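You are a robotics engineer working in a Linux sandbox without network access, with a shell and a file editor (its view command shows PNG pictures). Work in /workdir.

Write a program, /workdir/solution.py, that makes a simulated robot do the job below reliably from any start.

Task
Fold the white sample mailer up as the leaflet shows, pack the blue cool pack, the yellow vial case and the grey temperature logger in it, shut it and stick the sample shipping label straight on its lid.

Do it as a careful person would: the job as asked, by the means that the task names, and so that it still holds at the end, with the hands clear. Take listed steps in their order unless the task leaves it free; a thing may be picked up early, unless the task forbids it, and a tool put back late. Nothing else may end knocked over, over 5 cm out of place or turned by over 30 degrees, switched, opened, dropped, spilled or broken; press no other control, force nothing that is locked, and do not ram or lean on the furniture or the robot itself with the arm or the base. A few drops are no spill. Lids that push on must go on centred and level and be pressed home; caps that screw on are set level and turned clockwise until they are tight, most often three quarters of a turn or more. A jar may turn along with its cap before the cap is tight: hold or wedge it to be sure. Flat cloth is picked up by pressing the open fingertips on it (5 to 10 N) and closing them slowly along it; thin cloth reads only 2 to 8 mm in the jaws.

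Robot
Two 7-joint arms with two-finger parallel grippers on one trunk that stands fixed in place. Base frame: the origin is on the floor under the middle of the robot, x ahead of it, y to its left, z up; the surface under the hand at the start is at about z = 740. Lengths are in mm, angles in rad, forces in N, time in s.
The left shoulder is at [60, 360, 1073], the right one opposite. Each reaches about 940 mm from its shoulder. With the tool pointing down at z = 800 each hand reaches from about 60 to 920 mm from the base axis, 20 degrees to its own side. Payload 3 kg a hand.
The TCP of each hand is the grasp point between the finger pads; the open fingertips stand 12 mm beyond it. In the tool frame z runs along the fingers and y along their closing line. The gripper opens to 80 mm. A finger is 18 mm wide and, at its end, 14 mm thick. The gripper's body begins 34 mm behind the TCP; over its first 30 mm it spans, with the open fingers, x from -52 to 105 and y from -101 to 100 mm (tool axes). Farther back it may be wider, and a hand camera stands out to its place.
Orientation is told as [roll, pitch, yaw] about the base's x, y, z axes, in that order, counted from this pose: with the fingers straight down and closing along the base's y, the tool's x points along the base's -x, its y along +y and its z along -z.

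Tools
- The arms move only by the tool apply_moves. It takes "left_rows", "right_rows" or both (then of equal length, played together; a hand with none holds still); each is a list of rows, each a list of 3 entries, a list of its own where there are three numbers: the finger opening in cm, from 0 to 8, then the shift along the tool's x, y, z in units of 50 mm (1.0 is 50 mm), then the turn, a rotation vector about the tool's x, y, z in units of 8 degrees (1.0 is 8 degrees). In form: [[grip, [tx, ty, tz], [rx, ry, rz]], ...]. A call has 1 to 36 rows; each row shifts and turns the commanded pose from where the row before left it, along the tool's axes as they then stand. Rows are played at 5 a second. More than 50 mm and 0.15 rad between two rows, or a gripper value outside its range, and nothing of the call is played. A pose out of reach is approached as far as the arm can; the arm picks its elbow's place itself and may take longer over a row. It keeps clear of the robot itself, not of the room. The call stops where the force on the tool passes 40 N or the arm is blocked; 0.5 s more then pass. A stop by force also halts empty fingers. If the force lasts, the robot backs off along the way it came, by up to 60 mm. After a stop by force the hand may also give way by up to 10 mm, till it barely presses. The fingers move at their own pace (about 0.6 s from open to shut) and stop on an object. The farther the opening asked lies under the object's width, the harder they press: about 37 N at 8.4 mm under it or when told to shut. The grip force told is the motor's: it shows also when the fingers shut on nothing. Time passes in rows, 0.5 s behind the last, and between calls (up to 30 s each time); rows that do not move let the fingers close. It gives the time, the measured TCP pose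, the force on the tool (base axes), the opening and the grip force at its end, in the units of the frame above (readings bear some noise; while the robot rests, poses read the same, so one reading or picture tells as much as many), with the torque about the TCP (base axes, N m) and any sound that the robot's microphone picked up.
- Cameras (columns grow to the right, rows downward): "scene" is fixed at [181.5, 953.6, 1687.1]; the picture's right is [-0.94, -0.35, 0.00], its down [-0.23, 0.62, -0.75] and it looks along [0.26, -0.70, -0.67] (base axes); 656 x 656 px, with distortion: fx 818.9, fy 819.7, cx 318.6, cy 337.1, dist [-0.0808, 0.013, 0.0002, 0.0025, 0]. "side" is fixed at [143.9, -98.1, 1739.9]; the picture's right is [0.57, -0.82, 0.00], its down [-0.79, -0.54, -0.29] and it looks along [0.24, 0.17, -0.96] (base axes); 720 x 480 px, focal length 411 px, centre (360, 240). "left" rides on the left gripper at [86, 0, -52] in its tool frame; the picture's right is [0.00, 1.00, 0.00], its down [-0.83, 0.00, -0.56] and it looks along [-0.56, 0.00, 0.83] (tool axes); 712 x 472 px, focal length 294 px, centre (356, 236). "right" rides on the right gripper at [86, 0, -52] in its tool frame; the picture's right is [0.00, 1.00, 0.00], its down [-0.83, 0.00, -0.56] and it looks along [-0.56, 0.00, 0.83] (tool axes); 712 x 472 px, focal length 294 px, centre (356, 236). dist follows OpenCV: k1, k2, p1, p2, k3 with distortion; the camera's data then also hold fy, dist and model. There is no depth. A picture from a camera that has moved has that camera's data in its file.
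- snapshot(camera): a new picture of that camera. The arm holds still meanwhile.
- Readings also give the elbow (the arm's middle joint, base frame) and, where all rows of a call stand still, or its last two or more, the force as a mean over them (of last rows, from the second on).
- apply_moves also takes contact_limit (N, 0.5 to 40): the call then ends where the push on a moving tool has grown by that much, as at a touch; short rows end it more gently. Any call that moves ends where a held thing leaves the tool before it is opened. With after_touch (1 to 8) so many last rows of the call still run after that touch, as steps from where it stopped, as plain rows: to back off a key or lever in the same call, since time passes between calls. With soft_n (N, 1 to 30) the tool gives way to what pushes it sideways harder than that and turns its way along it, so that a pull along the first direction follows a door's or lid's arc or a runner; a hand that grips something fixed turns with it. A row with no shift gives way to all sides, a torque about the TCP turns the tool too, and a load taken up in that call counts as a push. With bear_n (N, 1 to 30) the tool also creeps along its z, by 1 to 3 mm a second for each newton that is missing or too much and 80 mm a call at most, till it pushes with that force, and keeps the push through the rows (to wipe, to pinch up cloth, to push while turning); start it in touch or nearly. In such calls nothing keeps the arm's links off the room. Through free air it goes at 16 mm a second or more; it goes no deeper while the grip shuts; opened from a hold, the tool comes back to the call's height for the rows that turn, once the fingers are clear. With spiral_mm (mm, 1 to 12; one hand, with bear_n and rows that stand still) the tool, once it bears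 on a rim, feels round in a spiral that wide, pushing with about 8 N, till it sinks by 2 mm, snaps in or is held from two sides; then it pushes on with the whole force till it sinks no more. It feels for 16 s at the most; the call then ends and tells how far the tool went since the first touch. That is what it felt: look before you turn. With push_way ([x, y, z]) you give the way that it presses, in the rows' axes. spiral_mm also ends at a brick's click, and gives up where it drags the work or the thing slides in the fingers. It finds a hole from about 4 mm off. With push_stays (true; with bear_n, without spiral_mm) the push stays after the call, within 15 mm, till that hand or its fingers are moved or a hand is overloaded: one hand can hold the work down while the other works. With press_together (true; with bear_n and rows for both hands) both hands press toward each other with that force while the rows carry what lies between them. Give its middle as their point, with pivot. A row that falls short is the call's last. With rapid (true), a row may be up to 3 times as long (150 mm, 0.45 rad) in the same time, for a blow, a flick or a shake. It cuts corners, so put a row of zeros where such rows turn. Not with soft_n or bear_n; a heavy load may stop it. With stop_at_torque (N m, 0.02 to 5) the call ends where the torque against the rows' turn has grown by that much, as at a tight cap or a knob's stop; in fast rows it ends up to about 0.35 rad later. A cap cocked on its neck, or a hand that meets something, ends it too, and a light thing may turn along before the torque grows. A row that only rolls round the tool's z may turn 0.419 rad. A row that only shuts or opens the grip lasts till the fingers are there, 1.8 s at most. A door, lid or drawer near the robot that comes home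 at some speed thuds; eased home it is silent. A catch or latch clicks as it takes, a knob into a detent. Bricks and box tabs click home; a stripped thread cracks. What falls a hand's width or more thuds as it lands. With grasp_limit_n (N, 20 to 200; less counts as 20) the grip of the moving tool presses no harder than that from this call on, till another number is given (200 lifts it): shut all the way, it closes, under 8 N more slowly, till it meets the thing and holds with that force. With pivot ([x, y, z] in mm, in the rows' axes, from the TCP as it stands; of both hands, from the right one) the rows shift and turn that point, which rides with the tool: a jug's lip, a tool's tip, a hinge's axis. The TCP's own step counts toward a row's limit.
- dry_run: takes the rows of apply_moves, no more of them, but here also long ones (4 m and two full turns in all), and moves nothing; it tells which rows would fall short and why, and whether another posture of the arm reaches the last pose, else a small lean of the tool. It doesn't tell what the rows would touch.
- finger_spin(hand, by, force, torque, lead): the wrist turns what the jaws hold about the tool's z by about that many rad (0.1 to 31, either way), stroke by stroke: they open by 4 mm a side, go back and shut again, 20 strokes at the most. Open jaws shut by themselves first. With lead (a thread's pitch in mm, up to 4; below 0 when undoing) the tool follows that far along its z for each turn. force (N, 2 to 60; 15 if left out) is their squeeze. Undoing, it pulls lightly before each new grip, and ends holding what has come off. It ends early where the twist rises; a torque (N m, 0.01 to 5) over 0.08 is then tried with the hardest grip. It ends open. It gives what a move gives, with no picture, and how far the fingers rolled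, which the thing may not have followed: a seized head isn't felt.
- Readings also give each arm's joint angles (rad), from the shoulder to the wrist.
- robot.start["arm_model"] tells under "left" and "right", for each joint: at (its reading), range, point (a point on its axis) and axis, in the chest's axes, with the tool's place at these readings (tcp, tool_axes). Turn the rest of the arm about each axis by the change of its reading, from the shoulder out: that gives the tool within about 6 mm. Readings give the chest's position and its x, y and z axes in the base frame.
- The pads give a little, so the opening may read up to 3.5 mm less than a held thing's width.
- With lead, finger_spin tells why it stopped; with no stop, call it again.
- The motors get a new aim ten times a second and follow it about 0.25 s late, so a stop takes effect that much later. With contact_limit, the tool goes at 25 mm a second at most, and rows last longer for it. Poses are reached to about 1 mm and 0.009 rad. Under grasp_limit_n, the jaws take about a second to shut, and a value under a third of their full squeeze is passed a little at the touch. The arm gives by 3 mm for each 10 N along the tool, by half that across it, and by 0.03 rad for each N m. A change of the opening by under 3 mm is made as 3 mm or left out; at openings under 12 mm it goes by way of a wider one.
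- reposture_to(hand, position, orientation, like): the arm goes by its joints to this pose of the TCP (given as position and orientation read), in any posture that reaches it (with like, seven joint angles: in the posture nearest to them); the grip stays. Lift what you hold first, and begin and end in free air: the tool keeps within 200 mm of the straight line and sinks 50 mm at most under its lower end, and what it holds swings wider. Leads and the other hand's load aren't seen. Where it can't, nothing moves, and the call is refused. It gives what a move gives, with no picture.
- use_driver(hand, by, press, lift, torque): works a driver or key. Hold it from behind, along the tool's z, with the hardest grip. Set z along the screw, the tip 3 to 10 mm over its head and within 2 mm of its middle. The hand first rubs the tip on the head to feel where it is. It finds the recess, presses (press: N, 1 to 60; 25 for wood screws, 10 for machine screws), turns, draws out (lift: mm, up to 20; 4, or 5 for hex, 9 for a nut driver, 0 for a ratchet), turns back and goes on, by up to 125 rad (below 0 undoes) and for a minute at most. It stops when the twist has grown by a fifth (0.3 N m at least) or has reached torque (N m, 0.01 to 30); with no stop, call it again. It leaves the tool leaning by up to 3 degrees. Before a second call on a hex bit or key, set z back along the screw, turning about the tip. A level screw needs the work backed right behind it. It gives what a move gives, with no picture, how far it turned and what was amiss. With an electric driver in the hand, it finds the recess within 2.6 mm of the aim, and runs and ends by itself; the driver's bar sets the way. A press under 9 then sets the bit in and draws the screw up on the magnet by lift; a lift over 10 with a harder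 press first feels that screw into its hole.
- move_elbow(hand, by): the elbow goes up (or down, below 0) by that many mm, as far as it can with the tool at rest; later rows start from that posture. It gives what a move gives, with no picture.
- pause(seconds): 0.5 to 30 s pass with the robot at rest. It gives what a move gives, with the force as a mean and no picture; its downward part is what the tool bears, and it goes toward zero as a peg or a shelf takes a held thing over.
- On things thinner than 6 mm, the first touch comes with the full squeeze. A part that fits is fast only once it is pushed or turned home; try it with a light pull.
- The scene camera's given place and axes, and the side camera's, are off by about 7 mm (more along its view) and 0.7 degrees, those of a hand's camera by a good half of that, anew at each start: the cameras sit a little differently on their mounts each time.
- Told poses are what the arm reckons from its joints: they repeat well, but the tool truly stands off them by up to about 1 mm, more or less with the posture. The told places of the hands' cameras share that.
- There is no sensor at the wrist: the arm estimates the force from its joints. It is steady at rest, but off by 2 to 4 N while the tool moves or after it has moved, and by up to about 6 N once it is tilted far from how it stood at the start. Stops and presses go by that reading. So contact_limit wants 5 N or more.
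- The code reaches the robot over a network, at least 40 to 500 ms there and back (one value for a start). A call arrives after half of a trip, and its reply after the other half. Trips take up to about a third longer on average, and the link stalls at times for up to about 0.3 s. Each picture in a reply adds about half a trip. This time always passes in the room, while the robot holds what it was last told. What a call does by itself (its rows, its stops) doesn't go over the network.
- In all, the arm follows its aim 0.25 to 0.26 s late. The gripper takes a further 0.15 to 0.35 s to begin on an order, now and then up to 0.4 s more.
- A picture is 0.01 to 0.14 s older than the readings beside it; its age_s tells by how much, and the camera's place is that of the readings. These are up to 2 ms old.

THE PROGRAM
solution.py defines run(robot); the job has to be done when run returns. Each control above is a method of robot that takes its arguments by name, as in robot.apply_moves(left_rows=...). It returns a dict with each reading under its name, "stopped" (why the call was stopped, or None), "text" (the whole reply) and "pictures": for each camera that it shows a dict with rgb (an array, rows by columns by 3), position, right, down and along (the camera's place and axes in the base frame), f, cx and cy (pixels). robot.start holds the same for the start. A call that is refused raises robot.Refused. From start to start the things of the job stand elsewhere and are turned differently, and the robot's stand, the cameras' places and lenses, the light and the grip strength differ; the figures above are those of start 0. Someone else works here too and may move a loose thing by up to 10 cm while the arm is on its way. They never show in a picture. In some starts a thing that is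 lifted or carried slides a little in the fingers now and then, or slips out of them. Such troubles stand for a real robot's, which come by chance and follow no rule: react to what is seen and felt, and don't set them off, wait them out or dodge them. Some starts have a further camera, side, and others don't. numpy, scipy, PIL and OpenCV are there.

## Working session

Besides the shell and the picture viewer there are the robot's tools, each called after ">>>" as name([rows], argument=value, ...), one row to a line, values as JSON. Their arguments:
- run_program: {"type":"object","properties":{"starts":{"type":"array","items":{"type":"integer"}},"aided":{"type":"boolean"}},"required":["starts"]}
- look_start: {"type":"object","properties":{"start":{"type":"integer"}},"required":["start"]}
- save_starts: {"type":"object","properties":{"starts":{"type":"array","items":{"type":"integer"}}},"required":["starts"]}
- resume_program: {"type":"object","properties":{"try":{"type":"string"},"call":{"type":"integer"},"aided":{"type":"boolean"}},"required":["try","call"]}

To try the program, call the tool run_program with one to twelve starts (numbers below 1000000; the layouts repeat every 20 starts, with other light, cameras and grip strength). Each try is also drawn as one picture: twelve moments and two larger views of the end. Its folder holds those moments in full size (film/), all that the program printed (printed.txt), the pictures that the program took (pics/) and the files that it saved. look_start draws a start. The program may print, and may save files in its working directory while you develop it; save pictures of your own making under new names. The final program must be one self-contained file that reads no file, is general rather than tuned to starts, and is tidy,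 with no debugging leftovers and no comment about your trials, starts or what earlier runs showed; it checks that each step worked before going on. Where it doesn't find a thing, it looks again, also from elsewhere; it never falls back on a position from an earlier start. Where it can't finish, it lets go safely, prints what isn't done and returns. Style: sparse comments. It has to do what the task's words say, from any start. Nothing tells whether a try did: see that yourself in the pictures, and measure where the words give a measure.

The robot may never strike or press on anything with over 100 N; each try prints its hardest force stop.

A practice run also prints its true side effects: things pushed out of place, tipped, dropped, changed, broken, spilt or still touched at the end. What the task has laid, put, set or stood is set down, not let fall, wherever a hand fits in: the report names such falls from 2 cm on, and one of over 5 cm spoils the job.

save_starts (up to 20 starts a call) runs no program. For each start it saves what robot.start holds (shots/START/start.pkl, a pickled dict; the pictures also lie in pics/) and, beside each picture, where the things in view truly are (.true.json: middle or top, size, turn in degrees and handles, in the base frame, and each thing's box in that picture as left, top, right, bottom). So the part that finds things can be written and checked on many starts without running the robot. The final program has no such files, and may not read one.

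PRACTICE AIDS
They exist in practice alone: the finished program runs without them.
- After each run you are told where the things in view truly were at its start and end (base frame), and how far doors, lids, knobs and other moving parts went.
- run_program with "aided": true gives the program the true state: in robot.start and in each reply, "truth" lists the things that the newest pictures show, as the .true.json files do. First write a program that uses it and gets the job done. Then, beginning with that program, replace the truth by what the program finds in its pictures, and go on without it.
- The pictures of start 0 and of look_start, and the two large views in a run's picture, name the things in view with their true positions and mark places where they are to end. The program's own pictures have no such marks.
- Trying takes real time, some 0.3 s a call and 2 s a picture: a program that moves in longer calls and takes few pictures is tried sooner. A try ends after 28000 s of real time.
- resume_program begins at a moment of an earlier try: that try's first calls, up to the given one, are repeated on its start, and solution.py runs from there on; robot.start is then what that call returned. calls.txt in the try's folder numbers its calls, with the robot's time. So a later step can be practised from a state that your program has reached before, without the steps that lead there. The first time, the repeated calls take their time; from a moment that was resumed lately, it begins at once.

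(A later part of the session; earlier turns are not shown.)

```bash
cd /workdir; cp -r src old/src_095; cat src/core.py src/cell.py
```

```text
import re
from functools import partial
from itertools import count, islice, product
from typing import Callable, NamedTuple

import cv2
import numpy as np
from scipy.ndimage import maximum_filter
from scipy.optimize import least_squares
from scipy.spatial.distance import cdist
from scipy.spatial.transform import Rotation

HANDS = ('left', 'right')
X, Y, Z = np.eye(3)
DOWN = np.diag([-1.0, 1.0, -1.0])
TABLE = 740.0
TIP = 12.3
FREE_AIR = 280
LEEWAY = np.array([0.5, 0.5, 0.5, 0.35, 0.5, 0.8, 0.45])
SIDE = {'right': 1, 'left': -1}
OTHER = {'right': 'left', 'left': 'right'}
HINGE_V, HINGE_U, EAR_U, CARD = 56.5, 93.3, 90.5, 1.5


class Trouble(Exception):
    """A step went wrong in a way that another try may mend."""


class GiveUp(Exception):
    """The job can't be finished."""


def vec(*a):
    return np.array(a, float)


def unit(v):
    return np.asarray(v, float) / np.linalg.norm(v)


def rot(axis, deg):
    return Rotation.from_rotvec(unit(axis) * np.radians(deg)).as_matrix()


def sin(deg):
    return np.sin(np.radians(deg))


def cos(deg):
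    return np.cos(np.radians(deg))


def wrap(deg, period=360):
    return (deg + period / 2) % period - period / 2


def span(a, b, step):
    return np.linspace(a, b, int(np.ceil(abs(b - a) / step)) + 1)


def tool(heading, lean=0, toward=0):
    """Fingers down, the camera toward `heading`, the wrist leaning by `lean` toward `toward`."""
    return rot([-sin(toward), cos(toward), 0], lean) @ rot(Z, heading - 180) @ DOWN


def sided(hand, heading, lean=0, toward=0):
    """A tool orientation told for the right hand, mirrored for the left."""
    return tool(heading, lean, toward) if hand == 'right' else tool(180 - heading, lean, 180 - toward)


def split(R, hand):
    """A tool orientation as lean vector and heading, the heading kept inside the wrist's range."""
    up = -R[:, 2]
    axis = np.cross(Z, up)
    lean = axis * np.arctan2(np.linalg.norm(axis), up[2]) / max(np.linalg.norm(axis), 1e-9)
    x = Rotation.from_rotvec(-lean).apply(R[:, 0])
    middle = 105 if hand == 'left' else 255
    return np.append(lean, middle + wrap(np.degrees(np.arctan2(x[1], x[0])) - middle))


def join(s):
    return Rotation.from_rotvec(s[:3]).as_matrix() @ tool(s[3])


def at(point, R, grip, x=0, y=0):
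    """The pose that puts the spot (x, y) of the fingertips' end face on `point`."""
    return vec(*point) - R @ vec(x, y, TIP), R, grip


def foot(point, R, grip):
    """The pose with the fingertips' middle over `point` and their lowest corner at its height."""
    drop = 9 * abs(R[2, 0]) + (grip / 2 + 14) * abs(R[2, 1])
    return at(vec(*point) + drop * Z, R, grip)


def against(point, normal, R, grip=0, finger=None, overlap=0):
    """The pose in which the fingertips, or the one farthest along `finger`, touch a panel's face at `point`."""
    n = R.T @ normal
    half, y = (grip / 2 + 14, 0) if finger is None else (7, np.sign(R[:, 1] @ finger) * (grip / 2 + 7))
    return at(point + normal * (CARD + 9 * abs(n[0]) + half * abs(n[1]) + overlap * max(0, n[2])), R, grip, y=y)


def turned(pose, pivot, axis, deg, shift=(0, 0, 0)):
    Q = rot(axis, deg)
    return pivot + Q @ (pose[0] - pivot) + shift, Q @ pose[1], pose[2]


def moved(pose, *by):
    return pose[0] + by, pose[1], pose[2]


def raised(pose, by):
    return moved(pose, 0, 0, by)


def lifted(pose, height):
    return raised(pose, max(0, height - pose[0][2]))


def gripping(pose, grip):
    return pose[0], pose[1], grip


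def apart(a, b):
    return np.linalg.norm(a[0] - b[0]) + 70 * np.linalg.norm(a[1] - b[1])


class Arms:
    """Moves the hands through poses (position, orientation, opening) given in a work frame on the table."""

    def __init__(self, robot):
        self.robot, self.read = robot, robot.start
        self.clicks, self.holder, self.pushes, self.trails = 0, None, {}, {h: [] for h in HANDS}
        self.frame(0, 0, 0)
        self.aim = {h: self.measured(h) for h in HANDS}
        self.grip = {h: self.opening(h) for h in HANDS}

    def measured(self, hand):
        R = Rotation.from_euler('xyz', self.read[hand + '_orientation']).as_matrix() @ DOWN
        return vec(*self.read[hand + '_position']), R

    def opening(self, hand):
        return self.read[hand + '_opening']

    def sync(self, hand):
        self.aim[hand] = self.measured(hand)

    def miss(self, hand):
        return apart(self.aim[hand], self.measured(hand))

    def frame(self, x, y, yaw):
        self.origin, self.axes, self.yaw = vec(x, y, TABLE), rot(Z, yaw), yaw

    def local(self, p):
        return (np.asarray(p) - self.origin) @ self.axes

    def pose(self, hand):
        p, R = self.aim[hand]
        return self.local(p), self.axes.T @ R, self.grip[hand]

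    def steps(self, paths, speed, turn):
        last = {h: self.aim[h] for h in paths}
        out = {h: [] for h in paths}
        for k in range(max(map(len, paths.values()))):
            legs, n = {}, 1
            for h, path in paths.items():
                p, R, grip = path[min(k, len(path) - 1)]
                p, R = self.origin + self.axes @ p, self.axes @ R
                a, b = split(last[h][1], h), split(R, h)
                if abs(wrap(b[3] - a[3])) < 15:
                    b[3] = a[3] + wrap(b[3] - a[3])
                angle = np.degrees(np.linalg.norm(b[:3] - a[:3])) + abs(b[3] - a[3])
                n = max(n, int(np.ceil(5 * max(np.linalg.norm(p - last[h][0]) / speed, angle / turn) - 0.02)))
                legs[h] = last[h][0], p, a, b, grip
                last[h] = p, R
            for h, (p0, p, a, b, grip) in legs.items():
                out[h] += [(p0 + (p - p0) * t, join(a + (b - a) * t), grip) for t in np.arange(1, n + 1) / n]
        return out

    @staticmethod
    def rows(aim, steps):
        """The rows that lead from `aim` through the steps, and the aim that they leave."""
        (p, R), rows = aim, []
        for q, Q, grip in steps:
            shift, twist = R.T @ (q - p) / 50, Rotation.from_matrix(R.T @ Q).as_rotvec() / np.radians(8)
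            shift, twist = shift / max(1, np.linalg.norm(shift) / 0.999), twist / max(1, np.linalg.norm(twist) / 1.07)
            rows.append([float(np.clip(grip / 10, 0, 8)), list(shift), list(twist)])
            p, R = p + R @ shift * 50, R @ Rotation.from_rotvec(twist * np.radians(8)).as_matrix()
        return rows, (p, R)

    def reaches(self, hand, path):
        (p, R), rows = self.aim[hand], []
        for q, Q, _ in self.steps({hand: path}, 600, 100)[hand]:
            rows.append([8.0, list(R.T @ (q - p) / 50), list(Rotation.from_matrix(R.T @ Q).as_rotvec() / np.radians(8))])
            p, R = q, Q
        return 'short by' not in self.robot.dry_run(**{hand + '_rows': rows})['text']

    def go(self, *paths, **options):
        why = self.attempt(*paths, **options)
        if why:
            raise Trouble(why)

    def stroke(self, *paths, **options):
        """A folding move, which is of use even if the arm falls short of its end."""
        why = self.attempt(*paths, **options)
        if why and 'out of reach' not in why:
            raise Trouble(why)

    def attempt(self, paths, speed=200, turn=40, wait=0, loaded=False, **options):
        """Plays each hand's poses in step and returns why that stopped early, if it did."""
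        paths = {h: [p] if isinstance(p, tuple) else p for h, p in paths.items()}
        steps = {h: s + s[-1:] * wait for h, s in self.steps(paths, speed, turn).items()}
        self.pushes = {h: n for h, n in self.pushes.items() if h not in paths}
        while any(steps.values()):
            rows = {}
            for h in paths:
                rows[h + '_rows'], self.aim[h] = self.rows(self.aim[h], steps[h][:36])
                self.grip[h] = rows[h + '_rows'][-1][0] * 10
            self.read = self.robot.apply_moves(**rows, **options)
            self.clicks += str(self.read.get('heard') or '').count('click')
            why, short = self.read['stopped'], re.search(r'out of reach.*', self.read['text'])
            if short and not why and max(map(self.miss, paths)) > 12:
                why = short[0]
            row = re.search(r'row (\d+)', why or '')
            played = int(row[1]) if row else 36
            for h in paths:
                self.remember(h, steps[h][:played], speed >= 100)
                steps[h] = steps[h][played:]
                if why or short or 'bear_n' in options:
                    self.sync(h)
            for h in HANDS:
                if self.read['stopped'] and h not in paths:
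                    self.restore(h, why)
            if why and (loaded or 'left the tool' not in why):
                return why

    def bring(self, hand, path, least, *pace):
        """Moves what a hand grips; if that slips out, the hand is not to go back down on it."""
        why = 'left the tool' if self.opening(hand) < least else self.attempt({hand: [gripping(pose, 0) for pose in path]}, *pace, loaded=True)
        if 'left the tool' in (why or '') or self.opening(hand) < least:
            self.trails[hand].clear()
            why = 'the load slipped out of the fingers'
        if why:
            raise Trouble(why)

    def dwell(self, seconds):
        self.read = self.robot.pause(seconds=seconds)

    def restore(self, hand, why):
        """A stop makes the idle hand slack too; it takes up its place or its push again."""
        pose = self.pose(hand)
        self.sync(hand)
        if hand in self.pushes:
            self.bear(hand, self.pushes[hand])
        elif f'{hand} hand' not in why and np.linalg.norm(pose[0] - self.pose(hand)[0]) > 2:
            self.attempt({hand: pose}, 15)

    def remember(self, hand, steps, free):
        """Keeps the way by which a hand came down from free air, without its loops."""
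        trail = self.trails[hand]
        for p, R, grip in steps:
            near = [k for k, (q, Q, _) in enumerate(trail) if apart((p, R), (q, Q)) < 8]
            if free and p[2] > TABLE + 135:
                trail[:] = [(p, R, grip)]
            elif near:
                q, Q, before = trail[near[0]]
                trail[near[0]:] = [(q, Q, max(grip, before))]
            else:
                trail.append((p, R, grip))

    def back_out(self, hand):
        for p, R, grip in self.trails[hand][::-1]:
            pose = self.local(p), self.axes.T @ R, max(grip, self.grip[hand])
            self.stroke({hand: pose}, 60, wait=3 * (grip > self.grip[hand] + 8))

    def wound(self, hand):
        shoulder, _, upper, _, fore, bend, _ = self.read[hand + '_joint angles']
        return abs(shoulder) > 1.5 or max(abs(upper), abs(fore)) > 1.25 or bend < -0.1

    def pose_at(self, hand, angles):
        model, R, p = self.robot.start['arm_model'][hand], np.eye(3), np.zeros(3)
        for axis, point, angle in zip(model['axis'], model['point'], angles - model['at']):
            point, turn = R @ point + p, rot(R @ axis, np.degrees(angle))
            R, p = turn @ R, turn @ (p - point) + point
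        return self.local(R @ model['tcp'] + p + self.robot.start['chest position']), self.axes.T @ R @ np.transpose(model['tool_axes']), self.grip[hand]

    def postures(self, hand, pose):
        """Joint angles for a pose, those with the elbow up, the wrist bent and leeway in the joints first."""
        def error(q):
            p, R, _ = self.pose_at(hand, q)
            return np.r_[(p - pose[0]) / 10, 10 * (R - pose[1]).ravel(), 0.4 * q[2], 2 * np.maximum(0, LEEWAY - np.minimum(q - low, high - q))]

        (low, high), found = np.transpose(self.robot.start['arm_model'][hand]['range']), []
        seeds = [(0.5, 0.2, 0, 2.4, fore, 0.5, roll) for fore in (-2, 0, 2) for roll in (-2.5, 0.5)]
        for fit in sorted((least_squares(error, seed, bounds=(low, high), max_nfev=30) for seed in seeds), key=lambda fit: fit.cost):
            if np.abs(fit.fun[:12]).max() < 0.5 and all(np.abs(fit.x - q).max() > 0.8 for q in found):
                found.append(fit.x)
        return found[:3]

    def repose(self, hand, pose, like):
        orientation = Rotation.from_matrix(self.axes @ pose[1] @ DOWN).as_euler('xyz')
        try:
            self.read = self.robot.reposture_to(hand=hand, position=list(self.origin + self.axes @ pose[0]), orientation=list(orientation), like=list(like))
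        except self.robot.Refused:
            return False
        self.sync(hand)
        self.trails[hand].clear()
        return True

    def swing(self, hand, pose, like):
        """Goes to a pose by the joints; while that is refused, in short stages with the wrist well bent."""
        for _ in range(7):
            if self.repose(hand, pose, like):
                return True
            now = vec(*self.read[hand + '_joint angles'])
            stage = now + (now[5] > 0.4) * (like - now) / max(1, np.abs(like - now).max() / 1.2)
            stage[5] = max(stage[5], 0.75)
            way = [lifted(self.pose_at(hand, now + (stage - now) * t), FREE_AIR) for t in span(0, 1, 0.1)]
            if not self.repose(hand, way[-1], stage):
                self.attempt({hand: way})
        return False

    def fly(self, hand, *path):
        """Swings to free air above a path's first pose, in a posture that suits the path, and sinks to it."""
        self.attempt({hand: lifted(self.pose(hand), FREE_AIR)})
        above = lifted(path[0], FREE_AIR)
        for like in self.postures(hand, min(path, key=lambda pose: pose[0][2])):
            if self.swing(hand, above, like) and self.reaches(hand, path):
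                break
        self.go({hand: [above, path[0]]})

    def bear(self, hand, newtons):
        """Pushes down where the hand stands, and goes on pushing till it is moved."""
        pose = self.pose(hand)
        self.go({hand: pose}, wait=8, bear_n=newtons, push_way=list(-pose[1][2]), push_stays=True)
        self.pushes[hand] = newtons

    def press(self, hand, newtons):
        """Sinks a hand that nearly touches till it pushes down with about that force."""
        for _ in range(5):
            lack = newtons - self.read[hand + '_force'][2]
            if abs(lack) < 2.5:
                break
            self.go({hand: raised(self.pose(hand), -np.clip(lack / 2.8, -4, 5))}, 10, wait=2)

    def ease(self, hand, rise=24):
        self.go({hand: raised(self.pose(hand), rise)}, 25)
        self.sync(hand)
        self.holder = None



SURE = 0.62
VANTAGES = [(x, y, heading) for heading in (0, -70) for x, y in ((600, 270), (460, 420), (440, 150), (640, 120))]


class Cell(Arms):
    """The arms, and what their cameras have shown of the bench."""

    def __init__(self, robot):
        super().__init__(robot)
        self.mount = {h: np.zeros(6) for h in HANDS}
        self.box = {'x': 520, 'y': 0, 'yaw': -90, **dict.fromkeys(MAILER.crease, 0)}
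        self.places, self.locked, self.packed = {}, set(), set()
        self.edge = self.leaflet = self.feeder = self.start = self.home = None
        self.labelled, self.laden, self.pressed, self.seen = False, None, None, None

    def snap(self, hand):
        return View(self.robot.snapshot(camera=hand)['pictures'][hand], hand, self.opening(hand), self.mount)

    def travel(self, poses, height):
        """Up to a height and on to each hand's pose; an arm that is or gets wound up goes there by its joints."""
        poses = {h: gripping(pose, 0) if h == self.laden else pose for h, pose in poses.items()}
        straight = {h: [lifted(self.pose(h), height), poses[h]] for h in poses if not self.wound(h)}
        if straight:
            self.attempt(straight)
        for hand, pose in poses.items():
            if self.wound(hand) or apart(self.pose(hand), pose) > 12:
                self.fly(hand, pose)

    def overview(self, x=520, y=390, heading=0):
        self.frame(x, 0, -90)
        self.travel({h: at((SIDE[h] * y, 0, 300), sided(h, heading, 8, 180), 80) for h in HANDS}, 300)
        return [self.snap(h) for h in HANDS]

    def seek(self, what, finder, views, enough):
        """Runs a finder on the pictures, and on new ones from other vantages till it is sure enough."""
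        for vantage in [None] + VANTAGES:
            worth, state = finder(self.overview(*vantage) if vantage else views)
            if worth > enough:
                return state
        raise GiveUp(f'the {what} is nowhere to be seen')

    def survey(self):
        """Finds the blank, calibrates the hand cameras on it, and finds all else."""
        views = self.overview()
        self.box = self.seek('mailer', lambda views: locate(MAILER, self.box, views, (230, 260), np.arange(0, 360, 6), 14), views, 0.4)
        middle = placed(70 * Y, spot(self.box))
        for hand in HANDS:
            self.frame(*middle[:2], -90)
            for a in (45, -45, -135):
                self.go({hand: at((SIDE[hand] * 70 * cos(a), 70 * sin(a), 220), sided(hand, a), 80)})
                views.append(self.snap(hand))
            self.go({hand: at((SIDE[hand] * 330, -60, 300), sided(hand, 0), 80)})
        self.box = refine(MAILER, self.box, views, PLACE, (12, 9, 5, 3, 2, 2), self.mount)
        if min(merit(MAILER, self.box, [view]) for view in views[2:]) < 0.55:
            self.mount = {h: np.zeros(6) for h in HANDS}
            raise Trouble('the pictures of the blank disagree')
        self.edge = self.seek('bench edge', lambda views: locate(BENCH, dict(x=380, y=0, yaw=-90), views, (190, 0), (-3, 0, 3), 4), views[:2], 0.4)['x']
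        behind = dict(x=self.edge + 450, y=0, yaw=-90)
        self.leaflet = self.seek('leaflet', lambda views: locate(LEAFLET, behind, views, (120, 300), range(-8, 9, 4), 10), views, 0.33)
        self.feeder = self.seek('label', lambda views: discover(FEEDER, views, self.edge), views, 0.55)
        self.find_items(views)

    def find_items(self, views=None):
        views = views or self.overview()
        for name in ITEMS:
            if name not in {*self.places, *self.packed}:
                self.places[name] = self.seek(name, lambda views: discover(ITEMS[name], views, self.edge), views, 0.72)

    def both_sides(self):
        x, y, yaw = spot(self.box)
        self.frame(max(x, 425), y, yaw if abs(wrap(yaw + 90)) < 12 else -90)
        self.travel({h: at((SIDE[h] * 135, -20, 200), sided(h, -20, 20, -20), 80) for h in HANDS}, 200)
        return [self.snap(h) for h in HANDS]

    def look(self, expected=None):
        """Measures the mailer's place and creases and sees what lies in it; the work frame is then the mailer's."""
        expected, views = expected or {}, self.both_sides()
        worth, box = fit_mailer(self.box, views, expected, 14, 4)
        if worth < SURE:
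            box = fit_mailer(self.box, views + self.overview(), expected, 154, 40)[1]
            self.box.update({k: box[k] for k in PLACE})
            views = self.both_sides()
            worth, box = fit_mailer(self.box, views, expected, 14, 4)
        if worth < SURE:
            worth, box = fit_mailer(box, views, {name: box[name] for name in MAILER.crease}, 14, 4)
        if worth < 0.45:
            raise GiveUp('the mailer is not to be made out')
        self.box = box
        self.frame(*spot(box))
        self.seen = self.read
        if box['lid'] > 80:
            self.labelled = printed_on(spot(box), LABEL_U, LID_TOP, views)
        elif len(self.locked) == 2:
            self.packed |= {name for name in ITEMS if name not in self.places and lies_in(box, ITEMS[name], views)}

    @property
    def looking(self):
        return self.seen is self.read

    def glance(self, hand):
        """Makes sure on the way down that the mailer still lies where it did."""
        self.sync(hand)
        view = self.snap(hand)
        good, seen = agreement(MAILER, self.box, view, MAILER.edges(self.box, view))
        if (good * seen).sum() < 0.45 * seen.sum():
            raise Trouble('the mailer is not where it was')

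    def retreat(self):
        """Draws both hands back by the way they came, the one that holds the card last, or else straight up."""
        for hand in sorted(HANDS, key=lambda h: h in self.pushes or h == self.holder):
            try:
                self.back_out(hand)
            except Trouble:
                p, R, _ = self.pose(hand)
                grip = min(self.opening(hand) + 16, 80)
                self.attempt({hand: (p, R, grip)}, wait=3)
                self.attempt({hand: (p - 60 * R[:, 2], R, grip)}, 40)
            self.attempt({hand: lifted(self.pose(hand), 200)}, 100)
        self.holder = None
```

```bash
cd /workdir; cat src/plan.py src/fold.py
```

```text
class Block(NamedTuple):
    middle: np.ndarray
    axes: np.ndarray
    half: np.ndarray


def block(place, *ranges, lean=0):
    low, high = vec(*ranges).T
    return Block(placed(rot(X, lean) @ (low + high) / 2, place), rot(Z, place[2]) @ rot(X, lean), (high - low) / 2)


def cloud(*boxes):
    return np.vstack([np.stack(np.meshgrid(*[span(a, b, 13) for a, b in ranges]), -1).reshape(-1, 3) for ranges in boxes])


def room(points, blocks):
    """The least distance from the points to the blocks, below zero if they overlap."""
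    gaps = [np.abs((points - b.middle) @ b.axes) - b.half for b in blocks]
    return min((np.linalg.norm(np.maximum(d, 0), axis=1) + np.minimum(d.max(1), 0)).min() for d in gaps)


PALM = cloud(((-30, 30), (-101, 101), (-112, -34)), ((-52, -30), (-16, 16), (-79, -45)),
             ((30, 106), (-12, 12), (-80, -50)), ((-60, 60), (-60, 60), (-250, -112)))
BLANK = [((-217, 217), (-58, 58), (0, 3)), ((-143, 143), (-114, 217), (0, 3)), ((-78, 78), (217, 276), (0, 3))]
STANDING = ((-135, 135), (-60, 100), (0, 225))
OPEN_BOX = [((-98, 98), (-60, 62), (0, 62)), ((-135, 135), (50, 100), (55, 225))]


def hand_room(pose, place, blocks):
    p, R, grip = pose
    fingers = cloud(*[((-9, 9), (s * grip / 2, s * (grip / 2 + 15)), (-34, TIP)) for s in (-1, 1)])
    return room(placed(p + np.vstack([PALM, fingers]) @ R.T, place), blocks)


def fixtures(cell):
    feeder = spot(cell.feeder)
    return [block(feeder, (-60, 60), (-17, 102), (0, 76)), block(feeder, (-36, 36), (-41, 0), (70, 80)),
            block(spot(cell.leaflet), (-215, 215), (-3, 40), (0, 300), lean=-26.6)]


def loose(cell, but=None):
    return [block(spot(place), *ITEMS[name].ranges) for name, place in cell.places.items() if name != but]


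def choose_places(cell):
    """Where the blank is to hang over the edge and where the box is to stand, with room for the hands beside the feeder."""
    feeder = placed(cloud(FEEDER.ranges, ((-35, 35), (-40, 0), (75, 75))), spot(cell.feeder))

    def beside(x, y, *sweeps):
        return next(p for p in ((x, b, -90) for b in count(y, 5)) if room(feeder, [block(p, *s, (0, 90)) for s in sweeps]) > 12)

    def unease(place):
        x, y, _ = place
        return max(0, 560 - np.hypot(x - 60, y - 360)) + 0.5 * max(0, np.hypot(x - 60, y + 360) - 670) + max(0, 490 - x) + 0.1 * abs(x - near)

    near = cell.edge + 93
    cell.start = beside(near, 40 if near < 370 else 0, ((0, 303), (-60, 45)), ((0, 235), (-120, 280)))
    homes = [beside(x, -20, ((0, 372), (-42, 26)), ((0, 302), (-120, 220))) for x in np.arange(near, 561, 5)]
    behind, leaflet = cloud(((-170, 170), (100, 216), (45, 45))), fixtures(cell)[-1:]
    cell.home = min((home for home in homes if room(placed(behind, home), leaflet) > 8), key=unease, default=cell.start)


def route(cell):
    """The stages that slide the blank to its start: the notch that the right hand takes, and the places passed."""
    (x, y, yaw), stages, blocks = spot(cell.box), [], fixtures(cell)
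    while True:
        turn, options = wrap(cell.start[2] - yaw), []
        for su, sv in ((1, 1), (1, -1), (-1, 1), (-1, -1)):
            skew = wrap(yaw + np.degrees(np.arctan2(-58.5 * sv, -143 * su)) - 90)
            part = np.clip(skew + turn, -70, 70) - skew
            if abs(skew) > 74:
                continue
            a, b = (max(cell.start[0], cell.edge + 22 + 154 * abs(sin(s))) for s in (skew, skew + part))
            places = [(x + (a - x) * t, y + (cell.start[1] - y) * t, yaw) for t in (0, 0.5)]
            places += [(a + (b - a) * t, cell.start[1], yaw + part * t) for t in span(0, 1, 8 / max(abs(part), 8))]
            cost, headings = 5 * abs(turn - part) + 0.2 * abs(skew), {}
            for hand, s in SIDE.items():
                def trouble(heading):
                    gap = min(hand_room(notch((s * su, s * sv), heading, 6, 0), place, blocks) for place in places[::2])
                    return 10 * max(0, 20 - gap) + max(30, abs(wrap(yaw + part / 2 + heading - 180 - 30 * s)))
                headings[hand] = min((0, 90, 180, 270), key=trouble)
                cost += trouble(headings[hand])
            options.append((cost, (su, sv), headings, places))
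        stages.append(min(options, key=lambda option: option[0])[1:])
        x, y, yaw = stages[-1][-1][-1]
        if abs(wrap(cell.start[2] - yaw)) < 1 or len(stages) > 3:
            return stages


def notch(corner, heading, out, z):
    """Shut fingers in the notch between an ear and a side wall, their lowest corner against the card."""
    su, sv = corner
    R = tool(heading, 12, np.degrees(np.arctan2(-sv, -su)))
    x, y, _ = np.sign(R.T @ vec(-su, -sv, 0))
    return at((su * (143 + out), sv * (58.5 + out), z), R, 0, 9 * x, 14 * y)


def slide_blank(cell):
    """Cages the flat blank between two opposite notches and slides it through one stage."""
    corner, headings, places = route(cell)[0]

    def cage(out, z):
        return {h: notch(s * vec(*corner), headings[h], out, z) for h, s in SIDE.items()}

    def shifted(pose, x, y, yaw):
        return turned(pose, 0 * Z, Z, yaw - cell.yaw, cell.local((x, y, TABLE)))

    cell.go({h: [cage(25, 200)[h], cage(6, 110)[h]] for h in HANDS})
    for hand in HANDS:
        cell.glance(hand)
    cell.go(cage(6, 6), 120)
    cell.go(cage(6, -2), 6)
    cell.go(cage(0, -0.6), 10)
    cell.box.update(zip(PLACE, places[-1]))
    if not cell.attempt({h: [shifted(pose, *place) for place in places[1:]] for h, pose in cage(0, -0.6).items()}, 40, 12):
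        cell.frame(*places[-1])
        cell.attempt(cage(5, 0), 20)
    cell.trails = {h: [] for h in HANDS}
    cell.go({h: raised(cell.pose(h), 150) for h in HANDS})


def work_area(cell):
    """What the blank and the fingers will sweep at the height of the items."""
    passed = [place for *_, places in route(cell) for place in places]
    return [block(cell.start, (-232, 232), (-120, 300), (0, 25)), block(cell.start, (0, 295), (-20, 20), (0, 25)),
            block(cell.home, (-240, 240), (-90, 120), (0, 25)),
            *[block(place, *ranges) for place in passed for ranges in BLANK + [((-185, 185), (-100, 100), (0, 25))]]]


FRONT_RAISED, EAR_REST, TRUNK, PINCHED = 35, 68, 144, 1.2


def hold_down(cell, hand, place, R, grip, newtons):
    cell.go({hand: [foot((*place, z), R, grip) for z in (70, 9)]}, 120)
    cell.go({hand: foot((*place, 1), R, grip)}, 10)
    cell.holder = hand
    cell.press(hand, newtons)


def wall_top(hand, out, z, grip, skew=0):
    """Fingers lying from the side over the top of that side's wall or ears."""
    return at((SIDE[hand] * (EAR_U + out), 0, z), sided(hand, 180 + skew, 80, skew), grip, x=-9)


class Pinch:
    """One hand's hold on the front wall."""

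    def __init__(self, cell, hand, u=58, lean=27, newtons=25):
        self.cell, self.hand, self.rest = cell, hand, cell.box['front']
        cell.holder = hand
        self.grasp = vec(SIDE[hand] * u, -HINGE_V, 48), sided(hand, 0, lean, 0), 0
        around = self.pose(self.rest, 40)
        cell.fly(hand, moved(around, 0, -10, 90), around)
        cell.glance(hand)
        cell.go({hand: [raised(around, 35), around]}, 100)
        cell.go({hand: self.pose(self.rest)}, wait=3, grasp_limit_n=newtons)
        if cell.opening(hand) < PINCHED:
            raise Trouble('the fingers missed the front wall')

    def pose(self, wall, grip=0):
        return gripping(turned(self.grasp, vec(0, -HINGE_V, CARD), X, 90 - wall), grip)

    def bring(self, path, *pace):
        self.cell.bring(self.hand, path, PINCHED, *pace)

    def steady(self):
        self.cell.go({self.hand: [self.grasp, raised(self.grasp, -4)]}, 10, 15)

    def release(self):
        around = self.pose(self.rest, 30)
        self.cell.go({self.hand: self.pose(self.rest)}, 20, 15)
        self.cell.go({self.hand: around}, wait=3)
        self.cell.go({self.hand: [raised(around, 32), moved(around, 0, -10, 100)]})
        self.cell.holder = None


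def aside(hand, heading=0):
    return at((SIDE[hand] * 280, -20, 210), sided(hand, heading), 80)


def fold_front(cell):
    """Scoops up the front wall, which hangs over the bench's edge, with the fingers as flat as the trunk allows."""
    def under(v, z):
        return at((44, v, z), tool(90, 15, -90), 0, x=9)

    def pushing(a):
        rim = vec(44, -HINGE_V - 57 * cos(a) - CARD * sin(a), CARD + 57 * sin(a) - CARD * cos(a))
        lean = min(np.interp(a, (75, 139), (42, 46)), np.degrees(np.arcsin(min(1, (cell.origin[0] + rim[1] - TRUNK) / 222))))
        slope, depth = max(a, 90 - lean), np.interp(a, (90, 139), (22, 14))
        return at(rim + depth * vec(0, cos(slope), -sin(slope)), tool(90, lean, -90), 0, x=9)

    cell.go({'right': at((120, -50, 170), tool(90), 0), 'left': at((-170, 30, 170), tool(90), 0)})
    cell.glance('left')
    cell.go({'right': [at((60, -110, 70), tool(90), 0), under(-121, 30)]}, 100)
    if cell.box['front'] < FRONT_RAISED:
        cell.go({'right': [under(-121, 10), under(-116, -14), under(-112, -27), raised(pushing(0), -8)]}, 100)
        hold_down(cell, 'left', (0, -24), tool(90, 24, 90), 0, 17)
        cell.go({'right': [pushing(a) for a in (*span(0, 66, 11), 45, 25)]}, 25)
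        cell.ease('left')
    else:
        cell.go({'right': moved(pushing(25), 0, -12, 0)}, 100)
    hold_down(cell, 'left', (0, 10), tool(90, 22, 90), 0, 18)
    cell.go({'right': [pushing(a) for a in span(25, 139, 12)]}, 25)
    cell.dwell(9)
    cell.go({'right': [pushing(a) for a in (115, 95, 65)]}, 60)
    cell.ease('left')
    cell.go({'left': [moved(cell.pose('left'), 0, 20, 50), at((-150, 30, 170), tool(90), 0)]})
    cell.go({'right': moved(pushing(65), 20, -5, 55)}, 100)


def hold_flat(cell):
    """Holds the right side panel down, which also rocks a tilted mailer back onto its base."""
    cell.go({'right': foot((168, 0, 130), tool(0, 24, 0), 76)})
    hold_down(cell, 'right', (168, 0), tool(0, 24, 0), 76, 17)


def lift_back(cell):
    """Breaks the back crease by lifting the base while the back wall is held flat."""
    R, place = tool(90, 23, 108), (-100, 97)
    cell.go({'left': [at((-170, 60, 170), tool(90), 0), foot((*place, 70), R, 0)]})
    pinch = Pinch(cell, 'right', 66)
    hold_down(cell, 'left', place, R, 0, 16)

    def swung(*angles):
        return [moved(pinch.pose(pinch.rest + 0.7 * a), 0, 113 * (1 - cos(a)), 113 * sin(a)) for a in angles]

    try:
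        pinch.bring(swung(10, 20, 30, 40, 50, 60, 70, 78, 86), 50)
        cell.dwell(9)
        pinch.bring(swung(72, 60, 46), 50)
        held = cell.pose('left')
        cell.go({'left': [raised(held, 27), moved(held, -60, 10, 87), moved(held, -190, -20, 157)]}, 100)
        cell.holder = 'right'
        pinch.bring(swung(34, 22, 10, 0), 50)
    except Trouble:
        cell.retreat()
        cell.travel({h: aside(h) for h in HANDS}, 220)
        hold_flat(cell)
        raise
    pinch.release()


def fold_back(cell):
    lean, u, start = 72, 101, cell.box['back'] - 5

    def pushing(a, out=0):
        r = np.interp(a, (35, 90), (132, 118))
        point = vec(-u - out, HINGE_V + r * cos(a), CARD + r * sin(a))
        return against(point, vec(0, sin(a), -cos(a)), tool(0, lean, 180), overlap=(131 - u) / sin(lean))

    cell.go({'left': at((-260, 60, 220), tool(-90), 0), 'right': foot((168, 0, 130), tool(0, 24, 0), 76)})
    cell.glance('right')
    hold_flat(cell)
    cell.go({'left': [raised(pushing(start, 50), 110), pushing(start, 35), pushing(start)]}, 150)
    cell.go({'left': [pushing(a) for a in span(start, 142, 14)[1:]]}, 50)
    cell.dwell(9)
    cell.go({'left': [pushing(a) for a in (120, 100, 80)] + [pushing(80, 50)]}, 80)
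    cell.go({'left': at((-250, 20, 200), tool(-90), 40)})
    cell.ease('right')


def carry(cell, goal):
    """Draws the mailer over the bench by its front wall."""
    cell.go({'left': aside('left')})
    pinch = Pinch(cell, 'right', 23, 5) if len(cell.packed) == len(ITEMS) else Pinch(cell, 'right')
    cell.go({'right': raised(pinch.pose(pinch.rest), 2)}, 10)
    cell.frame(*goal)
    cell.box.update(zip(PLACE, goal))
    pinch.bring([raised(pinch.pose(pinch.rest), 2)], 60, 15)
    pinch.release()


def fold_ears(cell, hand):
    s = SIDE[hand]

    def back(a):
        turn, grip = np.clip(a, 0, 90), np.interp(a, (-15, 15), (56, 80))
        R = sided(hand, -turn, np.interp(a, (35, 90), (25, 12)), -turn + np.interp(a, (60, 105), (0, 40)))
        point = vec(s * EAR_U, HINGE_V + 4, np.interp(a, (40, 90), (16, 28))) + np.interp(a, (40, 90), (44, 38)) * vec(s * cos(a), -sin(a), 0)
        return against(point, vec(s * sin(a), cos(a), 0), R, grip, finger=-vec(s * sin(turn), cos(turn), 0))

    def front(a):
        point = vec(s * (EAR_U + 37 * cos(a)), 37 * sin(a) - HINGE_V, 28)
        return against(point, vec(s * sin(a), -cos(a), 0), sided(hand, 0, 15, 0), 80, finger=Y)

    cell.go({hand: aside(hand)})
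    pinch = Pinch(cell, OTHER[hand])
    pinch.steady()
    if cell.box[hand + ' back ear'] < EAR_REST:
        cell.go({hand: [moved(back(-15), s * 40, 0, 110), moved(back(-15), s * 35, 0, 0), back(-15)]}, 120)
        cell.stroke({hand: [back(a) for a in range(0, 151, 15)]}, 40)
        cell.dwell(9)
        cell.go({hand: [back(a) for a in (130, 110, 90)] + [raised(back(80), 10), moved(back(80), s * 5, -30, 60)]}, 60)
    if cell.box[hand + ' front ear'] < EAR_REST:
        cell.go({hand: [raised(front(-15), 70), front(-15)]}, 120)
        cell.stroke({hand: [front(a) for a in (*range(0, 136, 15), 145)]}, 40)
        cell.dwell(9)
        cell.go({hand: [front(a) for a in (125, 105, 85, 65)] + [raised(front(65), 110)]}, 80)
    cell.go({hand: aside(hand)})
    pinch.release()


def crease_side(cell, hand):
    """Breaks a side's crease by tipping the mailer over it, so that a finger gets under that wall."""
    s, holder = SIDE[hand], OTHER[hand]
    cell.go({hand: at((s * 380, -20, 260), tool(-90), 80)})
    pinch = Pinch(cell, holder, newtons=36)

    def tipped(*angles):
        shifts = np.interp(angles, (0, 4, 16, 63), (0, 3, 56, 50))
        return [turned(pinch.grasp, vec(s * HINGE_U, 0, CARD), s * Y, a, (-s * shift, 0, min(a, 2))) for a, shift in zip(angles, shifts)]

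    pinch.bring(tipped(0, 4, 16, 28, 40, 52, 63), 60, 25)
    cell.dwell(4)
    pinch.bring(tipped(45, 30, 16, 4, 0), 60, 25)
    pinch.release()


def hold_ears(cell, hand):
    """Presses one side's ears level and draws them together, which stands the front and back walls upright."""
    def pressing(z, gap):
        return moved(wall_top(hand, -9, z, gap, -6), 0, off * np.clip((gap - 44) / 36, 0, 1), 0)

    off = 33 * (cos(cell.box['back']) - cos(cell.box['front']))
    cell.go({hand: [wall_top(hand, 90, 150, 80), wall_top(hand, 15, 80, 80, -6)]})
    cell.sync(hand)
    cell.go({hand: [pressing(70, 80), pressing(56, 80)]}, 20)
    cell.go({hand: [pressing(z, gap) for z, gap in zip(span(55, 50, 0.6), span(76, 44, 3.6))]}, 6)
    if cell.local(cell.measured(hand)[0])[2] > 65.3:
        cell.go({hand: pressing(50, 38)}, wait=3)
    cell.bear(hand, 14)


def roll_side(cell, hand):
    """Raises a side wall, rolls it over the ears and squeezes it till its tabs click into the base."""
    s, holder, R = SIDE[hand], OTHER[hand], tool(-90)

    def raising(a, out=0):
        lean = np.interp(a, (21, 42, 55, 90), (3, 25, 25, 0))
        u, z = HINGE_U + 121 * cos(a) + 8.5 * cos(lean) - 12 * sin(lean) + out, 121 * sin(a) - 8.5 * sin(lean) - 12 * cos(lean)
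        return at((s * u, -8, z), sided(hand, -90, lean, 0), 80, y=-47 * np.sign(R[0, 1]) * s)

    def rolling(a):
        """On the way the finger nears the root, where its push bends the upper crease rather than the inner one."""
        top, r = (np.interp(a, (0, 60, 105, 135, 145), k) for k in ((0, 30, 95, 95, 72), (40, 40, 17, 15, 40)))
        root = vec(s * (HINGE_U - 6.9 * sin(top)), -8, 59.5 + 6.9 * cos(top))
        return against(root + r * vec(-s * sin(a), 0, cos(a)), vec(s * cos(a), 0, sin(a)), R, 80, finger=-s * X)

    def astride(gap, z, grip=None):
        return vec(s * (96.5 - gap / 2), -8, z), R, gap if grip is None else grip

    cell.go({hand: aside(hand, -90)})
    pinch = Pinch(cell, holder) if holder in cell.locked else None
    pinch.steady() if pinch else hold_ears(cell, holder)
    first = min(cell.box[hand + ' wall'], 50) - 2
    cell.go({hand: moved(raising(first, 12), s * 20, 0, 90)})
    cell.sync(hand)
    cell.go({hand: raising(first, 12)})
    cell.go({hand: [raising(a) for a in span(first, 90, 12)]}, 50)
    cell.go({hand: [rolling(a) for a in (*range(0, 136, 15), 145)]}, 40)
    (u, _, z), before = cell.pose(hand)[0], cell.clicks
    cell.go({hand: [(vec(u + s * (gap / 2 - 40), -8, z), R, gap) for gap in span(80, 136.5 - s * u, 5)]}, 12)
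    for k in range(3):
        for squeeze in ((36, 30), (24, 32), (10, 34, 0), (10, 27, 0), (10, 21, 0), (10, 21, 18), (10, 16, 18))[2 * (k > 0):]:
            cell.attempt({hand: astride(*squeeze)}, 8, wait=4, grasp_limit_n=200)
        if cell.clicks > before:
            cell.locked.add(hand)
            break
    cell.go({hand: astride(10, 34, 30)}, 15, wait=3)
    cell.go({hand: [astride(10, 99, 30), aside(hand, -90)]})
    if pinch:
        pinch.release()
    else:
        cell.ease(holder)
        cell.go({holder: wall_top(holder, 90, 150, 44)})
```

```bash
cd /workdir; cat src/job.py src/dev.py
```

```text
class Step(NamedTuple):
    name: str
    act: Callable
    done: Callable
    needs: tuple = ()
    creases: dict = None
    tries: int = 4


def near(cell, place, mm, degrees):
    x, y, yaw = spot(cell.box)
    return np.hypot(x - place[0], y - place[1]) < mm and abs(wrap(yaw - place[2])) < degrees


def past(**angles):
    return lambda cell: all(cell.box[name.replace('_', ' ')] > angle for name, angle in angles.items())


def survey(cell):
    cell.survey()
    choose_places(cell)


def job():
    """The steps in the leaflet's order. What a step needs is made sure of before each try, its creases are measured after."""
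    def at_place(which, mm=15, degrees=6):
        return Step('moving the mailer', lambda cell: carry(cell, getattr(cell, which)), lambda cell: near(cell, getattr(cell, which), mm, degrees), (), {})

    found = Step('finding the items', Cell.find_items, lambda cell: len({*cell.places, *cell.packed}) == len(ITEMS))
    cleared = Step('clearing the bench', clear_bench, lambda cell: len(cell.places) == len(ITEMS) and not in_the_way(cell), (found,), None, 9)
    seen = Step('looking at the blank', Cell.look, lambda cell: cell.looking)
    laid = Step('placing the blank', slide_blank, lambda cell: cell.box['front'] > FRONT_RAISED or near(cell, cell.start, 4, 2), (cleared, seen), {}, 6)
    at_start, at_home = at_place('start'), at_place('home')
    yield Step('surveying the bench', survey, lambda cell: cell.home is not None)
    yield cleared
    yield Step('folding the front wall', fold_front, past(front=65), (seen, laid), {'front': 78})
    yield Step('creasing the back wall', lift_back, past(back=22), (at_start,), {'front': 77, 'back': 39})
    yield Step('folding the back wall', fold_back, past(back=58), (at_start,), {'back': 76, 'lid': 0})
    for hand in HANDS:
        ears = f'{hand} back ear', f'{hand} front ear'
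        yield Step(f'folding the {hand} ears', partial(fold_ears, hand=hand), past(**dict.fromkeys(ears, EAR_REST)), (at_home,),
                   {'front': 77, 'back': 73, **dict.fromkeys(ears, 86)})
    for hand in HANDS[::-1]:
        wall = f'{hand} wall'
        yield Step(f'creasing the {wall}', partial(crease_side, hand=hand), past(**{wall: 19}), (at_home,), {wall: 26})
        yield Step(f'locking the {wall}', partial(roll_side, hand=hand), lambda cell, hand=hand: hand in cell.locked, (at_home,),
                   dict.fromkeys(('front', 'back', wall, f'{hand} top', f'{hand} inner'), 90))
    for name in ITEMS:
        yield Step(f'packing the {name}', partial(pack, name=name), lambda cell, name=name: name in cell.packed, (at_home, found), {})
    yield Step('folding the right wing', fold_right_wing, past(right_wing=85), (at_home,), {'lid': 0, 'right wing': 97})
    yield Step('folding the left wing and the tuck flap', fold_left_wing_and_tuck, past(left_wing=85, tuck=40), (at_place('home', 25, 10),),
               {'lid': 0, 'left wing': 97, 'tuck': 52})
    yield Step('shutting the lid', shut_lid, past(lid=86, tuck=74), (), {'lid': 91, 'tuck': 88})
    yield Step('laying the label on the lid', lay_label, lambda cell: cell.labelled, (), {'lid': 91})
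    yield Step('pressing the label down', press_label, lambda cell: cell.labelled and cell.pressed and near(cell, cell.pressed, 8, 5), (), {'lid': 91})


def tried(cell, name, act):
    try:
        act(cell)
        return True
    except Trouble as why:
        print(f'{name}: {why}')
        cell.retreat()
        return False


def achieve(cell, step):
    for _ in range(step.tries):
        if step.done(cell):
            return
        for need in step.needs:
            achieve(cell, need)
        if step.done(cell):
            return
        tried(cell, step.name, step.act)
        if step.creases is not None and not any(tried(cell, 'looking', lambda cell: cell.look(step.creases)) for _ in range(3)):
            raise GiveUp('the hands get no view of the mailer')
    if not step.done(cell):
        raise GiveUp(f'{step.name} failed {step.tries} times')


def run(robot):
    cell, steps = Cell(robot), list(job())
    try:
        while steps:
            achieve(cell, steps[0])
            steps.pop(0)
        print('The mailer is folded, packed, shut and labelled.')
    except (GiveUp, Trouble, robot.Refused) as why:
        cell.retreat()
        print(f'Stopped, since {why}. Not done:', ', '.join(step.name for step in steps))


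# ---- development only ----
import sys as _sys, time as _time, pickle as _pickle, traceback as _tb
np.set_printoptions(precision=1, suppress=True, linewidth=200)
_log = open('log.txt', 'w'); _sf = open('states.pkl', 'wb'); RESUME = None; STOP = None; _print = print
def print(*a):
    _log.write(' '.join(str(x) for x in a) + '\n'); _log.flush()
TN = {'front': 'front wall', 'back': 'back wall', 'lid': 'lid', 'tuck': 'tuck flap'}
for _h in HANDS:
    TN.update({f'{_h} {a}': f'{_h} {b}' for a, b in (('front ear', 'front ear'), ('back ear', 'back ear'), ('wall', 'outer wall'), ('top', 'wall top'), ('inner', 'inner wall'), ('wing', 'lid wing'))})
IN = {'cool pack': 'blue cool pack', 'vial case': 'yellow vial case', 'logger': 'grey temperature logger', 'label': 'sample shipping label'}
KEEP = 'aim grip pushes origin axes yaw mount box places locked packed edge leaflet feeder start home labelled laden pressed clicks trails holder'.split()
def _stack():
    f = _sys._getframe(); o = []
    while f: o.append((f.f_code.co_name, f.f_lineno)); f = f.f_back
    return [x for x in o if x[0] not in ('_stack', 'swing', 'repose', 'stroke', '_fine', '_look', 'call', 'go', 'attempt', 'show', 'snap', '<listcomp>', 'travel', 'bring', '<dictcomp>', '<genexpr>')]
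class Spy:
    def __init__(s, robot):
        s.r = robot; s.start = robot.start; s.Refused = robot.Refused; s.T = {}; s.n = 0; s.upd(s.start); s.last = s.start; s.step = 'survey'
    def upd(s, st):
        s.fresh = set()
        for t in st.get('truth', []):
            n = t['name'].replace('white sample mailer ', ''); s.T[n] = t; s.fresh.add(n)
    def __getattr__(s, name):
        def call(**kw):
            c = s.cell
            try: st = getattr(s.r, name)(**kw); s.n += 1
            except s.Refused as e: print('  refused', s.n, name, str(e)[:150], _stack()[1][0], _stack()[2][0]); s.n += 1; raise
            if name == 'dry_run':
                if 'short by' in st['text']: print('  dry', s.n, ' '.join(st['text'].split())[:150])
                return st
            s.upd(st)
            if 'clock' in st: s.last = st
            if name == 'snapshot':
                _pickle.dump(dict(pic={k: {**v, 'rgb': cv2.imencode('.png', v['rgb'])[1]} for k, v in st['pictures'].items()}, truth=s.T, fresh=s.fresh, stack=[x[0] for x in _stack()], step=s.step, mount=c.mount, box=c.box, locked=c.locked, frame=(*c.origin[:2], c.yaw), read={k: v for k, v in s.last.items() if k.startswith(HANDS)}), open(f'shot{s.n:04d}.pkl', 'wb'))
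                return st
            txt = [l for l in st['text'].split('\n') if l and not l.startswith(('clock', 'left_', 'right_', 'chest', 'left joints allow', 'right joints allow', 'stops so far'))]
            if txt: print('  !', s.n, ' / '.join(t.replace('(the readings are from after the stop); the commanded pose is now the measured one', '').replace('out of reach, approached as far as the arm can', 'OOR')[:200] for t in txt))
            if name == 'reposture_to': print('  fly', s.n, kw['hand'][0], ' '.join(f'{a:.1f}' for a in kw['like']), '->', ' '.join(f'{a:.1f}' for a in st[kw['hand'] + '_joint angles']), _stack()[1][0], _stack()[2][0]); return st
            show(c, [h for h in HANDS if h + '_rows' in kw])
            return st
        return call
def show(c, hands):
    s = c.robot; o = f"[{s.n} t={s.last['clock']:.0f} %s:%d]" % _stack()[0]
    for h in HANDS:
        p, F = c.local(s.last[h + '_position']), c.axes.T @ s.last[h + '_force']
        if h in hands or np.linalg.norm(F) > 6:
            q = vec(*s.last[h + '_joint angles']); mg = np.minimum(q - (-2.86, -1.73, -2.86, .1, -2.86, -.58, -3.65), (2.86, 1.73, 2.86, 3.04, 2.86, 3.12, 2.08) - q)
            if mg.min() < 0.12: o += f" J{h[0]}{mg.argmin() + 1}:{mg.min():.2f}"
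            o += f" {h[0]}{p} e{p - c.pose(h)[0]} F{F.round().astype(int)} g{s.last[h + '_opening']:.0f}"
    m = s.T.get('white sample mailer')
    if m: o += f" | box {c.local(m['centre'])} y{wrap(m['yaw'] - c.yaw):.1f} t{m['tilt']} "
    ab = lambda n: ''.join(w[0] for w in n.split()); t = s.T.get(IN['label'])
    if t and 'label' in s.step: o += f"LAB{c.local(t['centre'])} y{wrap(t['yaw'] - c.yaw):.0f} t{t['tilt']} z{vec(*t.get('foot_top_z', (0, 0))) - 740} "
    print(o + ' '.join(f"{ab(n)}={t['now']:.0f}" for n, t in sorted(s.T.items()) if 'now' in t and n in s.fresh and abs(t['now']) > 0.9))
def things(c, tag):
    T = c.robot.T
    if T: print('  #', tag, *[f"{n}: {c.local(T[t]['centre'])} y{wrap(T[t]['yaw'] - c.yaw):.0f} t{T[t]['tilt']}" for n, t in IN.items() if t in T])
FINE = ()
def _fine(c, paths, *a, **k):
    if _stack()[0][0] in FINE and len(paths) == 1 and isinstance(next(iter(paths.values())), list):
        (h, ps), = paths.items()
        for p in ps:
            why = Arms.attempt(c, {h: p}, *a, **k)
            if why: return why
    else: return Arms.attempt(c, paths, *a, **k)
def keep(cell):
    spy = cell.robot; _pickle.dump(dict(k=spy.k, n=spy.n, T=spy.T, cell={a: getattr(cell, a) for a in KEEP}), _sf); _sf.flush()
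def _fit(old, views, expected, reach, turn, fit=fit_mailer):
    w, b = fit(old, views, expected, reach, turn)
    if w < SURE or reach > 14: print(f'  fit reach {reach} worth {w:.2f}', vec(*spot(b)))
    _fit.w = w; return w, b
fit_mailer = _fit
def _look(c, expected=None, look=Cell.look):
    look(c, expected); T = c.robot.T; m = T.get('white sample mailer'); ab = lambda n: ''.join(w[0] for w in n.split())
    o = f"  = {_fit.w:.2f} {vec(*spot(c.box))} " + ' '.join(f'{ab(n)}={c.box[n]:.0f}' for n in expected or ())
    if m: o += f" err {c.local(m['centre'])[:2]} {wrap(m['yaw'] - c.yaw):.1f} " + ' '.join(f"{ab(n)}:{c.box[n]:.0f}/{T[t]['now']:.0f}" for n, t in TN.items() if t in c.robot.fresh and 'now' in T[t] and abs(c.box[n] - T[t]['now']) > 8)
    print(o, *c.packed); keep(c)
Cell.look = _look
def _ink(v, g, ink=View.ink):
    r = ink(v, g); print(f'  ink {r:.2f}'); return r
View.ink = _ink
def run(robot):
    if FINE: Cell.attempt = _fine
    spy = Spy(robot); cell = spy.cell = Cell(spy); steps = list(job())
    try:
        if RESUME:
            state = _pickle.loads(RESUME); cell.__dict__.update(state['cell']); spy.n = state['n']; spy.T = {**state['T'], **spy.T}; steps = steps[state['k'] + 1:]; cell.seen = cell.read
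            spy.start = {**spy.start, **state['arm']}
            if 'reframe' in state: cell.frame(*spot(cell.box))
        for step in steps:
            k = [s.name for s in job()].index(step.name) - 1; spy.step = step.name
            if k == STOP: break
            spy.k = k; keep(cell)
            print(f'STEP {k} {step.name} call {spy.n}'); achieve(cell, step)
            if k < 0: print('SURVEY', cell.edge, vec(*spot(cell.box)), 'start', vec(*cell.start), 'home', vec(*cell.home), 'mount', *cell.mount.values())
            if 'pack' in step.name or 'label' in step.name or k == 0: things(cell, 'after')
        print('DONE'); _print('DONE')
    except (Trouble, GiveUp) as e: print('GIVEUP', spy.step, e); _print('GIVEUP', spy.step, e); cell.retreat()
    except Exception: print(_tb.format_exc()); _print(_tb.format_exc()[-600:])
```

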